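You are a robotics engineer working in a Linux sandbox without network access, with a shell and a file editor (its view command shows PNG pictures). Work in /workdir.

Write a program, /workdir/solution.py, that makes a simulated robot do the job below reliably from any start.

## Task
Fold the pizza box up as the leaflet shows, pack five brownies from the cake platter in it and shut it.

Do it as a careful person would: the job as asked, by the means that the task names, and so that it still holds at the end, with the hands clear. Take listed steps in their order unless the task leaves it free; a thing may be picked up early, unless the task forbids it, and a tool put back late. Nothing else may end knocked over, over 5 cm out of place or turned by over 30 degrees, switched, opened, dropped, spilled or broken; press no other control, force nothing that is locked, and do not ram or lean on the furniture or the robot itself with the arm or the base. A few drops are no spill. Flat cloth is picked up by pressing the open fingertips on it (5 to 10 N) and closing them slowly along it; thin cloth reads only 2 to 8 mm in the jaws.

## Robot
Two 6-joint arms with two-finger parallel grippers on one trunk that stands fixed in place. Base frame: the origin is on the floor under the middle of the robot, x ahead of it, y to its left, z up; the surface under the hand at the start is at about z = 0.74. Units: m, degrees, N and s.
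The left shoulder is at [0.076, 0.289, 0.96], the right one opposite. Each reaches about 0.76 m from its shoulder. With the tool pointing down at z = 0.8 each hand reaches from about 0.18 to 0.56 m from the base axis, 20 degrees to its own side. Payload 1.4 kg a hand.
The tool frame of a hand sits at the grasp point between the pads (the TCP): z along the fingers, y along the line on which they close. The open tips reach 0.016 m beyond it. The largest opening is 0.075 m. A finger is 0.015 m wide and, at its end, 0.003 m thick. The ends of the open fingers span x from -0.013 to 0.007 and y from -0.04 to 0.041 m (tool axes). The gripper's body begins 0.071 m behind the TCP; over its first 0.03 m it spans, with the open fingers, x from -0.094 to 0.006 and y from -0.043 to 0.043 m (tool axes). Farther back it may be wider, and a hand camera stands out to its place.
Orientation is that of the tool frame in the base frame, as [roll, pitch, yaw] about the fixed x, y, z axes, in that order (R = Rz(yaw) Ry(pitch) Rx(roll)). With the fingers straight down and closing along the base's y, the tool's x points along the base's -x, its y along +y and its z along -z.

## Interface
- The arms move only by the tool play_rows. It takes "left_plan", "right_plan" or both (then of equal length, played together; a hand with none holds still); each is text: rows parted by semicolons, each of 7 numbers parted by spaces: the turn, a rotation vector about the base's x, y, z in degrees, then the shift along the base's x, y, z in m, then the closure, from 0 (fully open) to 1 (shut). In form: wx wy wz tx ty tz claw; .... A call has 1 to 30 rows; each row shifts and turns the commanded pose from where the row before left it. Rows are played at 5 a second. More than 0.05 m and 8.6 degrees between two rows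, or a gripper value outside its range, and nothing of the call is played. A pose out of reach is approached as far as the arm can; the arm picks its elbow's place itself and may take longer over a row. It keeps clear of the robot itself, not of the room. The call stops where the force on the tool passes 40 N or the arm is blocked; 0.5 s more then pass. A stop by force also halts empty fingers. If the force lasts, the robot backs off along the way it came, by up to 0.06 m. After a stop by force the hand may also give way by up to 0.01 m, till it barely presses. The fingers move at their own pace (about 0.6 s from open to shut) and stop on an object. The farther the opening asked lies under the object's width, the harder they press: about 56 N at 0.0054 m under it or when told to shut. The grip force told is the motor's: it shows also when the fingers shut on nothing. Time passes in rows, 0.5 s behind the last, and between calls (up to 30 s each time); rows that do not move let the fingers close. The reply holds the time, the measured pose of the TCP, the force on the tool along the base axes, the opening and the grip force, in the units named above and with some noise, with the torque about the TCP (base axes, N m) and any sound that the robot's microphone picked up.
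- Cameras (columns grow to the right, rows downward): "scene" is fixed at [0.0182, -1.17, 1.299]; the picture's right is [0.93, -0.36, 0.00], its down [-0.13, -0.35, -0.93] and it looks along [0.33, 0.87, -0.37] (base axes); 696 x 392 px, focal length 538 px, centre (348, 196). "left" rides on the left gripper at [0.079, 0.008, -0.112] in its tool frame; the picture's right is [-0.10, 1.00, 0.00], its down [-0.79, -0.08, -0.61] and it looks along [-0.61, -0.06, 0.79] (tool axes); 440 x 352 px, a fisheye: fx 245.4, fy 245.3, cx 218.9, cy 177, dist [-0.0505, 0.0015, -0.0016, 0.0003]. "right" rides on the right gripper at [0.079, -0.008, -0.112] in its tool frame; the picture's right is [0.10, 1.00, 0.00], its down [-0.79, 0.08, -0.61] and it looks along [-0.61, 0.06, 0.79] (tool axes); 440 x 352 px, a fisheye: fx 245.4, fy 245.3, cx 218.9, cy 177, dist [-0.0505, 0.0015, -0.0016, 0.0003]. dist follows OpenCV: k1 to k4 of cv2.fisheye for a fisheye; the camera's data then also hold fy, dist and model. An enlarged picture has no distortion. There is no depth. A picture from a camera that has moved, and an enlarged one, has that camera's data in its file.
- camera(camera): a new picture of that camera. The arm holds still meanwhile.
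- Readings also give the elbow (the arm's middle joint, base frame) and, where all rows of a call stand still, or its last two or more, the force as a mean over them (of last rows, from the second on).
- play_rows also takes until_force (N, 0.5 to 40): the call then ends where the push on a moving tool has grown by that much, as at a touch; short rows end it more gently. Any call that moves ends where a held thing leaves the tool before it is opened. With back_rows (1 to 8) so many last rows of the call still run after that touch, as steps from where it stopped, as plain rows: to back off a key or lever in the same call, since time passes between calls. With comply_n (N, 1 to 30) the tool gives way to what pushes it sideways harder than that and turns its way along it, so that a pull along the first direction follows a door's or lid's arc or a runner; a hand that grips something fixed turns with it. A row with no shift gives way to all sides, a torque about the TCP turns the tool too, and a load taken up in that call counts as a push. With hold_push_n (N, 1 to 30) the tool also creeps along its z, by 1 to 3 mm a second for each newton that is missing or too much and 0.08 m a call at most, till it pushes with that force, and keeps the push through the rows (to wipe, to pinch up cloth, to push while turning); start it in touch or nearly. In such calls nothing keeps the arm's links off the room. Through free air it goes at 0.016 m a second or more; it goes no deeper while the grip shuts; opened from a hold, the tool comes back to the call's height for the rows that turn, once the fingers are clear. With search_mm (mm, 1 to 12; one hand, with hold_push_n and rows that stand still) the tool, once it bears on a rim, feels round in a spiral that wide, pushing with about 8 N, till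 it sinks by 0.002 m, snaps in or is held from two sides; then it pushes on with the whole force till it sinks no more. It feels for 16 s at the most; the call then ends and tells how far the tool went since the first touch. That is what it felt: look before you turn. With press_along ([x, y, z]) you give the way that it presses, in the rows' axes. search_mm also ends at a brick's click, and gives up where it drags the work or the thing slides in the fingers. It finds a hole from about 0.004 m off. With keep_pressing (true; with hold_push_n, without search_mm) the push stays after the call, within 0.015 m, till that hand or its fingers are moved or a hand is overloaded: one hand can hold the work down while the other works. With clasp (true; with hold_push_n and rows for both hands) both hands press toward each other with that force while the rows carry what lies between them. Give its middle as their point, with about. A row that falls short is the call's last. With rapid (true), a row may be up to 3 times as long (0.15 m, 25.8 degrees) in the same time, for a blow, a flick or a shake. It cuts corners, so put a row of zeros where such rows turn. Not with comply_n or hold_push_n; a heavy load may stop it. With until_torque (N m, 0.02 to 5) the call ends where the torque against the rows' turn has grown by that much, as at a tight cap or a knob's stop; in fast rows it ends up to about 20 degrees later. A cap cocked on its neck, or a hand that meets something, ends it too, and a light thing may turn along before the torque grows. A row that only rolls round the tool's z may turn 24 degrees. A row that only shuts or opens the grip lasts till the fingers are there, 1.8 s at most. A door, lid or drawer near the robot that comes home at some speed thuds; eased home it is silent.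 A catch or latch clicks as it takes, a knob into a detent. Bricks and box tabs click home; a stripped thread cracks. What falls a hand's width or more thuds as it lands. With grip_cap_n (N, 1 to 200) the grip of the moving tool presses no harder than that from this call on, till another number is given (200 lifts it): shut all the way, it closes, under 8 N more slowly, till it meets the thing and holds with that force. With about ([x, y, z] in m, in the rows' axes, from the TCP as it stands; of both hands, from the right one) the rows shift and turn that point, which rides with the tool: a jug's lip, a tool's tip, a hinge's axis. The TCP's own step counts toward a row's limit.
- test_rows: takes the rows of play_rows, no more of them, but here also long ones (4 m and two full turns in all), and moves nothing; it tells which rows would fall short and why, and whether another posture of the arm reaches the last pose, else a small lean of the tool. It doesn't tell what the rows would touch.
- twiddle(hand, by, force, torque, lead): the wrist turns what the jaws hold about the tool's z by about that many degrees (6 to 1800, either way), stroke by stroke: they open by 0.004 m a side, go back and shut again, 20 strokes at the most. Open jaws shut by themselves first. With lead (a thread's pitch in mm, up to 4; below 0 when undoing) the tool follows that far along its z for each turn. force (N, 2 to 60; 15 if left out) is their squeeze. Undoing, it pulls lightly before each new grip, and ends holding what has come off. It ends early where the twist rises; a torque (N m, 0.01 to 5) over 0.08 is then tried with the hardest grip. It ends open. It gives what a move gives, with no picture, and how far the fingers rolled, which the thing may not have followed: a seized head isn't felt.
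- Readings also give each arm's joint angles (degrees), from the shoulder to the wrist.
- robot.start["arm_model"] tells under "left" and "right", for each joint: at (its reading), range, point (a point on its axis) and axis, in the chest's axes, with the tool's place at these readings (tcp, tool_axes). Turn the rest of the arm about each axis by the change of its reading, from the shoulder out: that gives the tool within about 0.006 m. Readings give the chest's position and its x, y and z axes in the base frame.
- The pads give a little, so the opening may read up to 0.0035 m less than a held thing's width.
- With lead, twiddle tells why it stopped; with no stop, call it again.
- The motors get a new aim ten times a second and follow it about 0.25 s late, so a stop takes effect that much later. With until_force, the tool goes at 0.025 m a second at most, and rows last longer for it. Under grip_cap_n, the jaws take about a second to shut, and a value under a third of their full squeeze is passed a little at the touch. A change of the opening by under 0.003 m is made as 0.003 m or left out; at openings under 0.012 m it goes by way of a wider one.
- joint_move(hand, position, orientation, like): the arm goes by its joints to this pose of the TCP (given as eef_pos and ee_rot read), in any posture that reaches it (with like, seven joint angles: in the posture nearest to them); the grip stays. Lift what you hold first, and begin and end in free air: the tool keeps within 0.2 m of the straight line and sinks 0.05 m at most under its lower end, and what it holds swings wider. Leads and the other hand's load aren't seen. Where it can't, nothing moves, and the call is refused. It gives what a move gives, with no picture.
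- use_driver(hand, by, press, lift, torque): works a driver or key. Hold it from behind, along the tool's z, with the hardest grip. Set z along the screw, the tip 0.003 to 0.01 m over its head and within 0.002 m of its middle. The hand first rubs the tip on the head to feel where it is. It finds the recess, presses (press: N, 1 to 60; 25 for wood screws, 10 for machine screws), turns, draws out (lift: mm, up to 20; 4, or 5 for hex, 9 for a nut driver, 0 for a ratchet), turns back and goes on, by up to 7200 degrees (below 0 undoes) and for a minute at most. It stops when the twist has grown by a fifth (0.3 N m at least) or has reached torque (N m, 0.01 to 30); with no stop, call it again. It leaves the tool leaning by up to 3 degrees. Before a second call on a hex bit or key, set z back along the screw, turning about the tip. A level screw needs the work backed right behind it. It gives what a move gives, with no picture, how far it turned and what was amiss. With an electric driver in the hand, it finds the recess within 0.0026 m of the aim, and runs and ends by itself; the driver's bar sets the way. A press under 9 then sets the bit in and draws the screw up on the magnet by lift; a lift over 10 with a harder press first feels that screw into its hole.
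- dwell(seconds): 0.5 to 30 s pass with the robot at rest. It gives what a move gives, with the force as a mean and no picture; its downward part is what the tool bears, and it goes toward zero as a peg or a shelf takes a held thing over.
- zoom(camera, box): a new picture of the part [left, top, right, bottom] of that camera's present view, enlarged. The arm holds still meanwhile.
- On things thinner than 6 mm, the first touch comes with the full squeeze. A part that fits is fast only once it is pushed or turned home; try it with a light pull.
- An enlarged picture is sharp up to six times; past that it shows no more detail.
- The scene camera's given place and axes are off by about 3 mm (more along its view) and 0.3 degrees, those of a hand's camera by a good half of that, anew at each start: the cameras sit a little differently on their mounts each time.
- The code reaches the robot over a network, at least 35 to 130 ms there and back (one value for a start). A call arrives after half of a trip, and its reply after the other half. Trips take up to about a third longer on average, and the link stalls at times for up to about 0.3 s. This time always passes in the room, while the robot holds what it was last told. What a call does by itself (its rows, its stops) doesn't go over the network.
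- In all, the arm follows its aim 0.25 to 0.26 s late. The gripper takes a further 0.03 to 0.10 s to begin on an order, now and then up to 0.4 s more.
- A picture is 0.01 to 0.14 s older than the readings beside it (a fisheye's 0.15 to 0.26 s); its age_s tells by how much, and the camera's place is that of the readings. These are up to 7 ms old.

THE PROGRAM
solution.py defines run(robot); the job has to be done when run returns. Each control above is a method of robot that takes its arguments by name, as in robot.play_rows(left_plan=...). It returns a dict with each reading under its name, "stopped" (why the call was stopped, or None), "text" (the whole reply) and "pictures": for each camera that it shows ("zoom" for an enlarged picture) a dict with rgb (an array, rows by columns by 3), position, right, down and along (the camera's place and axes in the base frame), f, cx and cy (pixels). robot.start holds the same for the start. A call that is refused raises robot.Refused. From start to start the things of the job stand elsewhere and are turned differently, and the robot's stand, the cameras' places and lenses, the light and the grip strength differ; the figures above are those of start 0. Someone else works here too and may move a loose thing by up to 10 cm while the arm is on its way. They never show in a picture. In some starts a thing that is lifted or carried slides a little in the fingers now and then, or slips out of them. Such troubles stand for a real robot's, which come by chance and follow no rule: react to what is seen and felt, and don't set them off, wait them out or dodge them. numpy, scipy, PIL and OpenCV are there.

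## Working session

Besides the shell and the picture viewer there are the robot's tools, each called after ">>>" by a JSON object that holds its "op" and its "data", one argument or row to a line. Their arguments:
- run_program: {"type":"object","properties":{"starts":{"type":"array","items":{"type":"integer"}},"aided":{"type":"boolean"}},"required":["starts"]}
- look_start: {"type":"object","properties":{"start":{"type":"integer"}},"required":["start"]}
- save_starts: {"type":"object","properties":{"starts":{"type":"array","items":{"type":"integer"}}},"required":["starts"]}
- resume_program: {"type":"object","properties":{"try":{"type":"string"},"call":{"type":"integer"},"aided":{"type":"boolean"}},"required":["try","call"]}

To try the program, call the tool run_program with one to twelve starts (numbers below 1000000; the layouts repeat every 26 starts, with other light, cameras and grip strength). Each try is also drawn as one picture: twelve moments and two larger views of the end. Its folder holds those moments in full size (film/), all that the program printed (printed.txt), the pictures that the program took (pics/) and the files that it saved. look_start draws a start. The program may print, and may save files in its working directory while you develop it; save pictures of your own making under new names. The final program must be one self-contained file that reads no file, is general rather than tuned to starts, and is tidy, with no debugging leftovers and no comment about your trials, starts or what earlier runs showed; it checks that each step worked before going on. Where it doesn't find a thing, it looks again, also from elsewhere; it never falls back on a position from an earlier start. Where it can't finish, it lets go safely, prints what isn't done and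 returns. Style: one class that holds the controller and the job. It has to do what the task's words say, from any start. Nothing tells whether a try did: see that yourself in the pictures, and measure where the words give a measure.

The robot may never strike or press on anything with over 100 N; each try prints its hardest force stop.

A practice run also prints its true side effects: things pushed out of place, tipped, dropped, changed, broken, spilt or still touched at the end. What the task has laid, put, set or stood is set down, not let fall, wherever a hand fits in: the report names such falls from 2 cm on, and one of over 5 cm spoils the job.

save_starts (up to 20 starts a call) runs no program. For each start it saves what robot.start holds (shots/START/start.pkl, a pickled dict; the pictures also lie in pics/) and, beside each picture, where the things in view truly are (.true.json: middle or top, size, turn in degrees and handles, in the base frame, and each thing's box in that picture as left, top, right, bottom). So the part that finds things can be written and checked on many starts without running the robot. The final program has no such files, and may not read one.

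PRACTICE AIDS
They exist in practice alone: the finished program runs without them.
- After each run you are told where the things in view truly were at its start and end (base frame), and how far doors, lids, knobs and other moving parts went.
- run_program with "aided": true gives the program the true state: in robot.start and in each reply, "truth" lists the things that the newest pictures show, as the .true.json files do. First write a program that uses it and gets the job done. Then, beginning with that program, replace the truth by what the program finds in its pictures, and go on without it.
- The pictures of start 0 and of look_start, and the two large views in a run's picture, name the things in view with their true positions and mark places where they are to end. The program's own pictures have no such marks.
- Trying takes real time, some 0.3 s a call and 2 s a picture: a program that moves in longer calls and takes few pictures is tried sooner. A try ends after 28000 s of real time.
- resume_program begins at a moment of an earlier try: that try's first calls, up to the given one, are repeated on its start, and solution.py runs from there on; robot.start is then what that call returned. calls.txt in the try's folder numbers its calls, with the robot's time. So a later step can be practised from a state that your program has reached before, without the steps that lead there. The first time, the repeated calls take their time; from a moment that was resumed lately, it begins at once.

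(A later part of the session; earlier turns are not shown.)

```bash
cd /workdir; wc -l src/*.py; cat src/f_wall.py
```

```text
   372 src/a_head.py
   265 src/b_see.py
   194 src/c_move.py
   175 src/d_job.py
   245 src/e_two.py
    87 src/f_wall.py
   197 src/g_lid.py
   167 src/h_pack.py
    94 src/i_shut.py
     4 src/z_run.py
  1800 total

    # ------------------------------------------------------------ the front wall

    def wall_way(self, y, z, lean, width, push=0, lift=0, finger=-1):
        """The tip of the inner (-1) or outer (1) finger is at y, z across the front wall. Lengths are in mm."""
        return self.way(vec(WALL_X, y, z) / 1000, turn(X, -lean) @ attitude(), width / 1000,
                        TIP + finger * width / 2000 * Y, vec(0, -push, lift))

    def wall_choices(self):
        return [Choice(0, 'left', lambda: self.pinch_phases('inner wall', -0.022, attitude()) + self.roll_phases(), True)]

    def lift_inner_wall(self):
        """Pinch the inner wall till its edge stays off the table, so that a finger can get under it."""
        for _ in range(6):
            if self.pinch(self.arrange([Choice(0, 'left', partial(self.pinch_phases, 'inner wall', -0.022, attitude()))])):
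                return

    def heel_way(self, z, width, press=0, pitch=-27):
        """The jaws are astride of the rolled wall, so slanted that the heel of the gripper's body is over its top."""
        return self.way(vec(WALL_X, 98, z) / 1000, attitude(pitch=pitch), width / 1000, force=-press * Z, at=HEEL)

    def roll_phases(self):
        return [[self.wall_way(*step) for step in steps] for steps in (COME, HOOK, DUCK, RAISE, SHIFT, OVER, PRESS, HOLD, EASE, FOLD, DESCEND)
                ] + [[self.heel_way(28, 0, 27)], [self.heel_way(100, 27, pitch=0)]]

    def inner_tip(self):
        """Where the left hand's inner fingertip is in the box frame, in mm."""
        return 1000 * self.in_box('left', TIP - self.width('left') / 2 * Y)[0]

    def stroke(self, steps, step=0.012, still=1, **options):
        self.move({'left': [self.wall_way(*values) for values in steps]}, step, still, **options)

    def roll(self):
        """Roll the front wall over the ears. Tells whether its two layers have met."""
        self.settle({'left': self.arrange([Choice(0, 'left', self.roll_phases, True)]).phases()[0]}, 0.002)
        self.stroke(HOOK, still=0)                         # get under the inner wall and crease it
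        self.stroke(DUCK, 0.025, 0)
        self.stroke(RAISE, still=SET)                      # get under the front wall and stand it up
        self.stroke(SHIFT, 0.02, 0)
        self.stroke(OVER, 0.008)                           # lay the inner wall on the ears
        for _ in range(4):
            self.stroke(PRESS, 0.008)                      # pressed down, the ears stand the sides upright
            if self.inner_tip()[2] > 40:
                self.stroke(HOLD)                          # the outer finger pins them there with the front wall
                self.stroke(EASE)                          # relieved, the ears spring back against it
                self.stroke(FOLD)
            if self.inner_tip()[2] < 40:
                break
        self.stroke(DESCEND, 0.008)
        self.move({'left': [self.wall_way(80, 24, 2, 22, -1, -2), self.wall_way(92, 24, 2, 12, -1, -2)._replace(width=0)]},
                  step=0.008, still=4, grip_cap_n=20)
        if 0.012 < self.width('left') < 0.022:
            self.move({'left': [self.aim['left']]}, still=4, grip_cap_n=35)
        return self.width('left') < 0.016

    def lock(self):
        """With the jaws round the rolled wall, thrust its top down till the tabs click into their slots."""
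        heel = self.heel_way
        self.move({'left': [heel(28, 13, pitch=0), heel(30, 13, pitch=-14), heel(30, 13)]}, step=0.012, still=1)
        self.move({'left': [heel(28, 0)]}, still=4, grip_cap_n=12)
        for cap in (12, 12, 14, 16, 12, 18, 14, 22):
            self.move({'left': [heel(28, 0, 27)]}, step=0.015, still=2, grip_cap_n=cap)
            done = self.clicks >= 2
            self.move({'left': [heel(7, 0, 40)]}, step=0.1)
            if done:
                break
        self.move({'left': [heel(28, 0, 10), heel(30, 20), heel(30, 27), heel(44, 27, pitch=-14)]}, step=0.02, grip_cap_n=200)

    def holds_wall(self):
        return 0.0065 < self.width('left') < 0.0102

    def fold_front_wall(self):
        self.clicks = 0
        for attempt in range(5):
            if self.angle('inner wall') < 12:
                self.lift_inner_wall()
            if self.roll():
                self.lock()
            self.settle({'left': [self.aim['left']._replace(width=0.027, wrench=np.zeros(6)), self.heel_way(100, 27, pitch=0)]},
                        0.03, grip_cap_n=200)
            self.disturb(0.003, 1)
            if self.clicks >= 2:
                for hinge in SIDES + EARS[2:] + WALL:
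                    self.expect(hinge, 89.5, 2)
                return
            self.inspect(dict(zip(WALL, ((45, 14), (40, 10), (30, 22)))))
        raise GiveUp('the front wall does not lock')
```

```bash
cd /workdir; cat src/a_head.py
```

```text
"""Fold a pizza box from its flat blank, pack five brownies in it and shut it.

Frames: "base" is the robot's frame. The "box" frame sits on the table under the middle of the box's floor,
with X across the box (away from the robot), Y toward its front wall and Z up. Lengths are in m, forces in N,
angles in degrees except in the arm's joints and in the estimator's state, which are in radians.
"""
import re
from collections import namedtuple
from functools import partial
from itertools import product

import cv2
import numpy as np
from scipy.ndimage import center_of_mass, map_coordinates
from scipy.spatial.transform import Rotation

HANDS = ('left', 'right')
OTHER = {'left': 'right', 'right': 'left'}
SIDE = {'left': 1, 'right': -1}
EYE = X, Y, Z = np.eye(3)
SKEW = np.cross(EYE, EYE[:, None]).reshape(3, 9)
TABLE = 0.74
CARD = 0.003
OPEN = 0.075
TIP = np.array([-0.001, 0, 0.016])      # between the fingers' ends, in the tool frame
HEEL = np.array([-0.094, 0, -0.071])    # the corner of the gripper's body that is opposite to the camera
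FINGER = np.array([[x, y, z] for z, xs, ys in ((0.018, (-0.012, 0.009), (-0.002, 0.005)), (-0.06, (-0.06, 0.009), (-0.002, 0.025)))
                   for x in xs for y in ys])          # the corners of a wedge that holds a finger
NONE = np.zeros(3)


# ---------------------------------------------------------------- rotations

def vec(*values):
    return np.array(values, float)


def spin(rotvec):
    """Rotation matrix of a rotation vector in radians. Like the functions of the arms, it also takes stacks."""
    angle = np.sqrt(np.square(rotvec).sum(-1))[..., None, None] + 1e-12
    skew = (rotvec @ SKEW).reshape(*angle.shape[:-2], 3, 3) / angle
    return EYE + np.sin(angle) * skew + (1 - np.cos(angle)) * (skew @ skew)


def turn(axis, degrees):
    return spin(np.radians(degrees)[..., None] * axis)


def apply(matrix, vector):
    return (matrix @ vector[..., None])[..., 0]


def undo(matrix):
    return np.swapaxes(matrix, -1, -2)


def cross(a, b):
    a, b = np.asarray(a), np.asarray(b)
    return a[..., [1, 2, 0]] * b[..., [2, 0, 1]] - a[..., [2, 0, 1]] * b[..., [1, 2, 0]]


def rotvec_of(matrix):
    return Rotation.from_matrix(matrix).as_rotvec()


def cos(degrees):
    return np.cos(np.radians(degrees))


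def sin(degrees):
    return np.sin(np.radians(degrees))


def attitude(yaw=0, pitch=0, roll=0):
    """Tool pointing down. At yaw 0 it closes along Y, with its camera toward -X; pitch swings the tips to +X."""
    return turn(Z, yaw) @ turn(Y, -pitch) @ turn(X, roll) @ np.diag([-1.0, 1.0, -1.0])


# ---------------------------------------------------------------- the arms

UPPER_ARM, FOREARM, WRIST, ELBOW_BEND = 0.264, 0.25224, 0.074, np.radians(13.76)
WRIST_TO_TCP = vec(0.044, 0, 0.1663)
JOINT_RANGE = np.radians([[-148, 148], [-88, 118], [2, 175], [-88, 88], [-88, 88], [-118, 118]])
STIFFNESS = vec(80, 80, 80, 10, 10, 10)                    # of the motors, N m / rad
BORNE = np.triu(np.ones((6, 6))) * vec(0, 1.5, 1.0, 0.45, 0.4, 0.8)      # the links' masses that each joint bears
FLEX = 0.07                                                # of the links, as a share of the motors' give
MOST_STRAIN = 0.084                                        # a command farther from the tool counts as a blocked arm
FRICTION_LAG = np.radians([0.23, 0.6, 0.36, 0.28, 0.35, 0.28])
# The robot keeps the commanded hand (these points of it, in the tool frame) away from a ledge of its trunk.
HULL = np.array([[x, side * y, z] for side in (-1, 1) for x, y, z in (
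    (0.004, 0.04, 0.012), (0.004, 0.05, -0.03), (-0.035, 0.054, -0.029), (-0.093, 0.06, -0.063), (0.004, 0.061, -0.058),
    (-0.092, 0.023, -0.095), (0.004, 0.035, -0.104), (0.042, 0.003, -0.135), (0.097, 0.002, -0.124), (-0.052, 0.036, -0.203))])
LEDGE = vec(0, 0, 0.8295), vec(0.144, 1, 0.0255)           # its middle and half size
COLUMN = vec(0, 0, -0.03), vec(0.05, 0.06, 0.09)           # the same for the foot of each arm, from its root
POLE = vec(-0.055, 0)                                      # an upright between the arms
LEDGE_GAP = 0.024


def outside(points, middle, half):
    """How far points are from a box."""
    x, y, z = (np.abs(points[..., k] - middle[..., k]) - half[..., k] for k in range(3))
    return np.sqrt(sum(np.maximum(part, 0) ** 2 for part in (x, y, z))) + np.minimum(np.maximum(np.maximum(x, y), z), 0)


def finger_faces(width):
    """The wedge that holds both fingers, in the tool frame: outward normals and their distances."""
    normals = np.array([[0, 0, 1], [1, 0, 0], [-1, 0, 0.6], [0, 1, 0.2], [0, -1, 0.2], [0, 0, -1]])
    lengths = np.linalg.norm(normals, axis=1)
    return normals / lengths[:, None], vec(0.016, 0.007, 0.0196, width / 2 + 0.0062, width / 2 + 0.0062, 0.071) / lengths


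def forward(root, q):
    """TCP position and orientation, Jacobian, the joints' torque from the arm's weight, and spots on the forearm."""
    q = np.moveaxis(q, -1, 0)[..., None]
    swing = spin(q[0] * Z)
    outward, across, up = swing[..., 0], swing[..., 1], swing[..., 2]
    shoulder = root + 0.02 * outward
    elbow = shoulder + UPPER_ARM * (np.sin(q[1]) * outward + np.cos(q[1]) * Z)
    slope = q[1] + q[2] - ELBOW_BEND
    wrist = elbow + FOREARM * (np.sin(slope) * outward + np.cos(slope) * Z)
    link = swing @ spin((q[1] + q[2] + q[3]) * Y)
    centre = wrist + WRIST * link[..., 2]
    tool = link @ spin(q[4] * X) @ spin(q[5] * Z)
    tcp = centre + tool @ WRIST_TO_TCP
    points = np.stack([shoulder - 0.02 * outward, shoulder, elbow, wrist, centre, centre], -2)
    axes = np.stack([up, across, across, across, link[..., 0], tool[..., 2]], -2)
    jacobian = undo(np.concatenate([cross(axes, tcp[..., None, :] - points), axes], -1))
    middles = np.stack([shoulder, (shoulder + elbow) / 2, (elbow + wrist) / 2, centre, centre, (centre + tcp) / 2], -2)
    moments = BORNE @ middles - BORNE.sum(1)[:, None] * points
    forearm = np.stack([wrist + share * (elbow - wrist) for share in (0, 0.2, 0.44)], -2)
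    return tcp, tool, jacobian, (cross(moments, -9.8 * Z) * axes).sum(-1), forearm


def inverse(root, tcp, tool):
    """Joint angles for a TCP pose, and how many m of reach are to spare."""
    x, y, z = np.moveaxis(tcp - tool @ WRIST_TO_TCP - root, -1, 0)
    swing = np.arctan2(y, x)
    local = spin(-swing[..., None] * Z) @ tool
    pitch = np.arctan2(local[..., 0, 2], local[..., 2, 2]) % (2 * np.pi)
    out, up = np.hypot(x, y) - 0.02 - WRIST * np.sin(pitch), z - WRIST * np.cos(pitch)
    bend = np.arccos(np.clip((out ** 2 + up ** 2 - UPPER_ARM ** 2 - FOREARM ** 2) / (2 * UPPER_ARM * FOREARM), -1, 1))
    shoulder = np.arctan2(out, up) - np.arctan2(FOREARM * np.sin(bend), UPPER_ARM + FOREARM * np.cos(bend))
    elbow = bend + ELBOW_BEND
    q = np.stack([swing, shoulder, elbow, pitch - shoulder - elbow, -np.arcsin(np.clip(local[..., 1, 2], -1, 1)),
                  np.arctan2(local[..., 1, 0], local[..., 1, 1])], -1)
    return q, UPPER_ARM + FOREARM - np.hypot(out, up)


# ---------------------------------------------------------------- the blank

Panel = namedtuple('Panel', 'parent hinge outward outline')


def make_panels():
    """The blank's panels as it lies flat, parents before their children."""
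    def both(*half):
        return list(half) + [(-x, y) for x, y in half[::-1]]

    panels = {
        'floor': (None, (0, 0), (0, 1), both((0.0964, 0.1015), (0.0964, -0.1015))),
        'front wall': ('floor', (0, 0.1015), (0, 1), both((0.098, 0.1525), (0.098, 0.1015))),
        'wall top': ('front wall', (0, 0.1525), (0, 1), both((0.094, 0.1593), (0.094, 0.1525))),
        'inner wall': ('wall top', (0, 0.1593), (0, 1), both(
            (0.035, 0.2075), (0.037, 0.2105), (0.07, 0.2105), (0.072, 0.2075), (0.094, 0.2075), (0.094, 0.1593))),
        'back wall': ('floor', (0, -0.1015), (0, -1), both((0.097, -0.1015), (0.097, -0.1525))),
        'lid': ('back wall', (0, -0.1525), (0, -1), both((0.0935, -0.1525), (0.0935, -0.3457))),
        'flap': ('lid', (0, -0.3457), (0, -1), both((0.088, -0.3457), (0.076, -0.3887))),
    }
    for side, k in (('far', 1), ('near', -1)):
        for name, parent, hinge, outward, outline in (
                ('side', 'floor', (0.0964, 0), (1, 0),
                 [(0.0964, 0.099), (0.148, 0.099), (0.148, -0.099), (0.0964, -0.099)]),
                ('front ear', side + ' side', (0.123, 0.098), (0, 1),
                 [(0.0995, 0.098), (0.0995, 0.1597), (0.136, 0.1597), (0.146, 0.14), (0.146, 0.098)]),
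                ('back ear', side + ' side', (0.123, -0.098), (0, -1),
                 [(0.0995, -0.098), (0.0995, -0.157), (0.136, -0.157), (0.146, -0.137), (0.146, -0.098)]),
                ('wing', 'lid', (0.092, -0.265), (1, 0),
                 [(0.092, -0.159), (0.101, -0.1605), (0.109, -0.1655), (0.118, -0.1745), (0.1275, -0.1885),
                  (0.1355, -0.205), (0.1355, -0.322), (0.092, -0.34)])):
            panels[side + ' ' + name] = (parent, (k * hinge[0], hinge[1]), (k * outward[0], outward[1]),
                                         [(k * x, y) for x, y in outline])
    return {name: Panel(parent, vec(*hinge, 0), vec(*outward, 0), np.c_[outline, np.zeros(len(outline))])
            for name, (parent, hinge, outward, outline) in panels.items()}


def make_rim(spacing=0.005):
    """Points along all the panels' edges: panel number, place, direction along and out of the edge."""
    rim = []
    for number, panel in enumerate(PANELS.values()):
        corners = panel.outline
        sense = np.sign(cross(corners, np.roll(corners, -1, 0)).sum())
        for a, b in zip(corners, np.roll(corners, -1, 0)):
            length = np.linalg.norm(b - a)
            count, along = int(length / spacing), (b - a) / length
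            rim += [(number, a + (b - a) * (i + 0.5) / count, along, sense * cross(along, Z)) for i in range(count)]
    return [np.array(column) for column in zip(*rim)]


def make_stencils():
    """Each panel's shape on a grid of 1 mm, with the flat blank's origin at (400, 400)."""
    stencils = np.zeros((len(PANELS), 800, 800), np.uint8)
    for stencil, panel in zip(stencils, PANELS.values()):
        cv2.fillPoly(stencil, [np.round(panel.outline[:, :2] * 1000 + 400).astype(np.int32)], 1)
    return stencils.astype(bool)


def hangs_on(name, hinge):
    return name is not None and (name == hinge or hangs_on(PANELS[name].parent, hinge))


PANELS = make_panels()
NAMES = list(PANELS)
HINGES = NAMES[1:]
SIDES = ('far side', 'near side')
EARS = ('far back ear', 'near back ear', 'far front ear', 'near front ear')
SIDE_HEIGHT = 0.0516
# The panels that are pinched off the table: their breadth, the span of the jaws, and how far the hand leans over.
PINCH = {'far side': (SIDE_HEIGHT, 0.07, 35), 'near side': (SIDE_HEIGHT, 0.07, 35), 'inner wall': (0.0482, 0.055, 29)}
WALL = ('front wall', 'wall top', 'inner wall')
SET = 25                                                   # rows that a crease is held for, so that it takes a set
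SIDE_PUSH = 158, 13                                        # how far and how hard the sides are pushed
EAR_PUSH = {'back': 164, 'front': 128}                     # how far the ears are pushed; they spring back about half way
# The roll of the front wall, in steps: a fingertip's y and z, the tool's lean, the opening, the push and the lift that it
# takes, and which finger it is. Lengths are in mm.
WALL_X = -48
COME = (222, 60, 40, 0), (220, 10, 40, 0)
HOOK = ((218, 3, 40, 0), (218, 3, 40, 0, 0, -2), (217, 3, 40, 0, 0, -2), (214, 3, 40, 0, 1, -1), (198, 5, 40, 0, 2.5),
        (187, 24, 20, 0, 2.5), (172, 40, -3, 0, 2, -0.5), (154, 54, -15, 0, 2, -0.5), (135, 62, -20, 0, 2, -1),
        (118, 65, -20, 0, 2, -1.3))
DUCK = (125, 85, -15, 0), (175, 85, 0, 0), (215, 50, 25, 0), (205, 10, 45, 0), (170, 6, 45, 0)
RAISE = ((167, 5, 45, 0), (162, 13, 45, 0, 0.3, 2), (150, 26, 45, 0, 1.5, 3), (133, 38, 45, 0, 3, 2.5), (115, 43, 45, 0, 4, 1),
         (102, 43, 45, 0, 4.5, 0))
SHIFT = (152, 40, 45, 0), (160, 64, 45, 40)
OVER = (135, 68, 45, 55, 1), (108, 76, 45, 55, 2), (82, 76, 45, 55, 2.5, -0.2)
PRESS = (75, 54, 25, 55, -2, -17),
HOLD = (107, 36, 25, 42, 0, -17, 1), (103, 36, 25, 42, 9, -9, 1)
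EASE = (103, 36, 45, 42, 9, -3.5, 1),
FOLD = (103, 36, 25, 42, 9, -4, 1), (103, 29, -2, 34, 8, -9, 1)
DESCEND = (64, 19, 7, 28, -1.2, -2.6),
MOVED_BY = np.array([[hangs_on(name, hinge) for hinge in HINGES] for name in NAMES])
RIM_PANEL, RIM_POINT, RIM_ALONG, RIM_OUT = make_rim()
STENCILS = make_stencils()


def fold_blank(angles):
    """Rotation and shift that take each panel from the flat blank into the box frame, for hinge angles in rad."""
    turns, shifts = [np.eye(3)], [CARD / 2 * Z]
    for name, angle in zip(HINGES, angles):
        panel = PANELS[name]
        parent = NAMES.index(panel.parent)
        local = spin(angle * cross(panel.outward, Z))
        turns.append(turns[parent] @ local)
        shifts.append(shifts[parent] + turns[parent] @ (panel.hinge - local @ panel.hinge))
    return np.array(turns), np.array(shifts)


def cast(shape, origin, rays):
    """How far along each ray the first panel is met, in units of the ray's length; inf where there is none."""
    nearest = np.full(len(rays), np.inf)
    for stencil, rotation, shift in zip(STENCILS, *shape):
        start, way = (origin - shift) @ rotation, rays @ rotation
        reach = -start[2] / np.where(np.abs(way[:, 2]) < 1e-9, 1e-9, way[:, 2])
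        cell = np.clip((start[:2] + reach[:, None] * way[:, :2]) * 1000 + 400.5, 0, 799).astype(int)
        nearest = np.where(stencil[cell[:, 1], cell[:, 0]] & (reach > 0), np.minimum(nearest, reach), nearest)
    return nearest


def outline_from(shape, eye):
    """The edge points that are seen from eye: panel number, place, direction along the edge, and whether the
    surroundings rather than more card lie behind them."""
    turns, shifts = shape[0][RIM_PANEL], shape[1][RIM_PANEL]
    point, along, out = (np.einsum('nij,nj->ni', turns, v) for v in (RIM_POINT, RIM_ALONG, RIM_OUT))
    point, normal = point + shifts, turns[:, :, 2]
    aside = cross(along, point - eye)
    aside *= (np.where((aside * out).sum(1) < 0, -1, 1) / np.linalg.norm(aside, axis=1))[:, None]
    distance = np.linalg.norm(point - eye, axis=1)
    margin = (0.001 + distance * 0.012)[:, None] * aside
    outside, inside = (cast(shape, eye, point + k * margin - eye) for k in (1, -1))
    gap = 0.012 / distance
    seen = (outside > 1 + gap) & (inside > 1 - gap) & np.isfinite(inside)
    point = point + CARD / 2 * np.sign((aside * normal).sum(1))[:, None] * normal
    return RIM_PANEL[seen], point[seen], aside[seen], along[seen], np.isinf(outside[seen])


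# ---------------------------------------------------------------- pictures

def project(picture, points):
    """Pixels of points that are given in the axes of a fisheye camera."""
    radius = np.hypot(points[..., 0], points[..., 1]) + 1e-12
    angle = np.arctan2(radius, points[..., 2])
    scale = angle * np.polyval([*picture['dist'][::-1], 1], angle ** 2) / radius
    return np.stack([picture['f'] * points[..., 0] * scale + picture['cx'],
                     picture['fy'] * points[..., 1] * scale + picture['cy']], -1)


def sample(image, pixels):
    return map_coordinates(image, [pixels[..., 1], pixels[..., 0]], order=1, cval=0)


def colour_planes(rgb):
    """Red minus blue, the same as a share of both, and brightness."""
    smooth = cv2.GaussianBlur(rgb.astype(np.float32), (0, 0), 0.7)
    red, blue = smooth[..., 0], smooth[..., 2]
    return red - blue, (red - blue) / (red + blue + 8), smooth.max(2)


def find_edges(planes, pixels, normals, reach):
    """Look along each normal for the step from card to its surroundings: offset, found, and open to view."""
    steps = np.arange(-reach - 3, reach + 3.01, 0.5)
    lines = pixels[:, None] + steps[:, None] * normals[:, None]
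    tint, warmth, light = (sample(plane, lines) for plane in planes)
    drop = tint[:, 4:-8] - tint[:, 8:-4]
    valid = (warmth[:, :-12] > 0.14) & (warmth[:, 12:] < 0.12) & (light[:, 12:] > BLACK)
    best = (drop * valid * (1 - 0.3 * np.abs(steps[6:-6]) / reach)).argmax(1)
    rows, inner = np.arange(len(best)), np.clip(best, 1, drop.shape[1] - 2)
    before, peak, after = (drop[rows, inner + k] for k in (-1, 0, 1))
    offset = steps[inner + 6] + 0.5 * np.clip(0.5 * (before - after) / np.minimum(before - 2 * peak + after, -1e-3), -1, 1)
    middle = len(steps) // 2
    clear = (light[:, middle + 6] > DARK) & ((light[:, middle - 6] > DARK) | (warmth[:, middle - 6] > 0.14))
    return offset, valid[rows, inner] & (peak > 10) & (best == inner), clear


def find_fingertip(planes, pixel):
    """Apex of the dark finger that ends near pixel, or None unless it stands out against card all round."""
    left, top = np.round(pixel).astype(int) - 14
    _, warmth, light = (cv2.resize(plane[top:top + 28, left:left + 28], None, fx=4, fy=4) for plane in planes)
    ground, finger = np.median(light[:16]), np.percentile(light[-16:], 10)
    dark = light < (ground + finger) / 2
    if ground < finger + 60 or dark[:16].any() or np.mean(warmth[~dark] > 0.14) < 0.93:
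        return None
    labels = cv2.connectedComponents(dark.astype(np.uint8))[1]
    rows, columns = np.nonzero(labels == np.bincount(labels[dark]).argmax())
    return vec(left + (columns[rows < rows.min() + 4].mean() + 0.5) / 4 - 0.5, top + rows.min() / 4 - 0.5)


def find_cake(rgb):
    """Where a picture shows a brownie's top, which is redder than card."""
    red, green, blue = np.moveaxis(cv2.GaussianBlur(rgb.astype(np.float32), (0, 0), 1), -1, 0)
    return ((red - blue > 0.14 * (red + blue)) & (green - blue < 0.44 * (red - blue)) & (red > 70)).astype(np.float32)


def find_squares(mask, side):
    """Squares of this side in a mask: row, column, turn in degrees, and how well each stands out (1 at the best)."""
    half = side
    inside = np.abs(np.indices((2 * half + 1,) * 2) - half).max(0) / (side / 2)
    template = (np.clip((1 - inside) * side / 2 + 0.5, 0, 1) * 2 - (inside < 1.3)).astype(np.float32) / side ** 2
    yaws = np.arange(-42, 46, 3)
    scores = np.array([cv2.filter2D(mask, -1, cv2.warpAffine(template, cv2.getRotationMatrix2D((half, half), float(yaw), 1),
                                                             template.shape)) for yaw in yaws])
    best, found = scores.max(0), []
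    while best.max() > 0.45:
        row, column = np.unravel_index(best.argmax(), best.shape)
        peak = np.maximum(best - best.max() + 0.04, 0) * (np.abs(np.indices(best.shape).T - (row, column)).max(-1).T < side / 3)
        found.append((*center_of_mass(peak), yaws[scores[:, row, column].argmax()], best.max()))
        cv2.circle(best, (int(column), int(row)), int(0.85 * side), 0, -1)
    return np.reshape(found, (-1, 4))


BLACK, DARK = 22, 60
CARD_COLOUR = vec(220, 181, 127)
BROWNIE = vec(0.048, 0.048, 0.02)
PLATTER = 0.007                     # how high the brownies lie on it
WORK_DEPTH = 0.35                   # of the free strip of table in front of the platter

# The estimator's state. Per arm: joint offsets, sag per N m, shift of its root, shift and turn of its camera.
ARM = {'left': slice(0, 21), 'right': slice(21, 42)}
ARM_SPREAD = np.r_[np.radians([2, 2, 2, 4, 3, 3]), 0, 0.002, 0.002, 0.008, 0.008, 0.004, [0.006] * 3, [0.002] * 3, [0.004] * 3]
BOX = slice(42, 45)                 # x, y and yaw of the box frame
FOLDS = slice(45, 59)               # the hinges' angles
WOBBLE = slice(59, 65)              # what the arm's model misses in a single picture
TILT = 65                           # how far the box is tipped on its front edge
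WOBBLE_SPREAD = np.r_[[0.001] * 3, [0.004] * 3]
```

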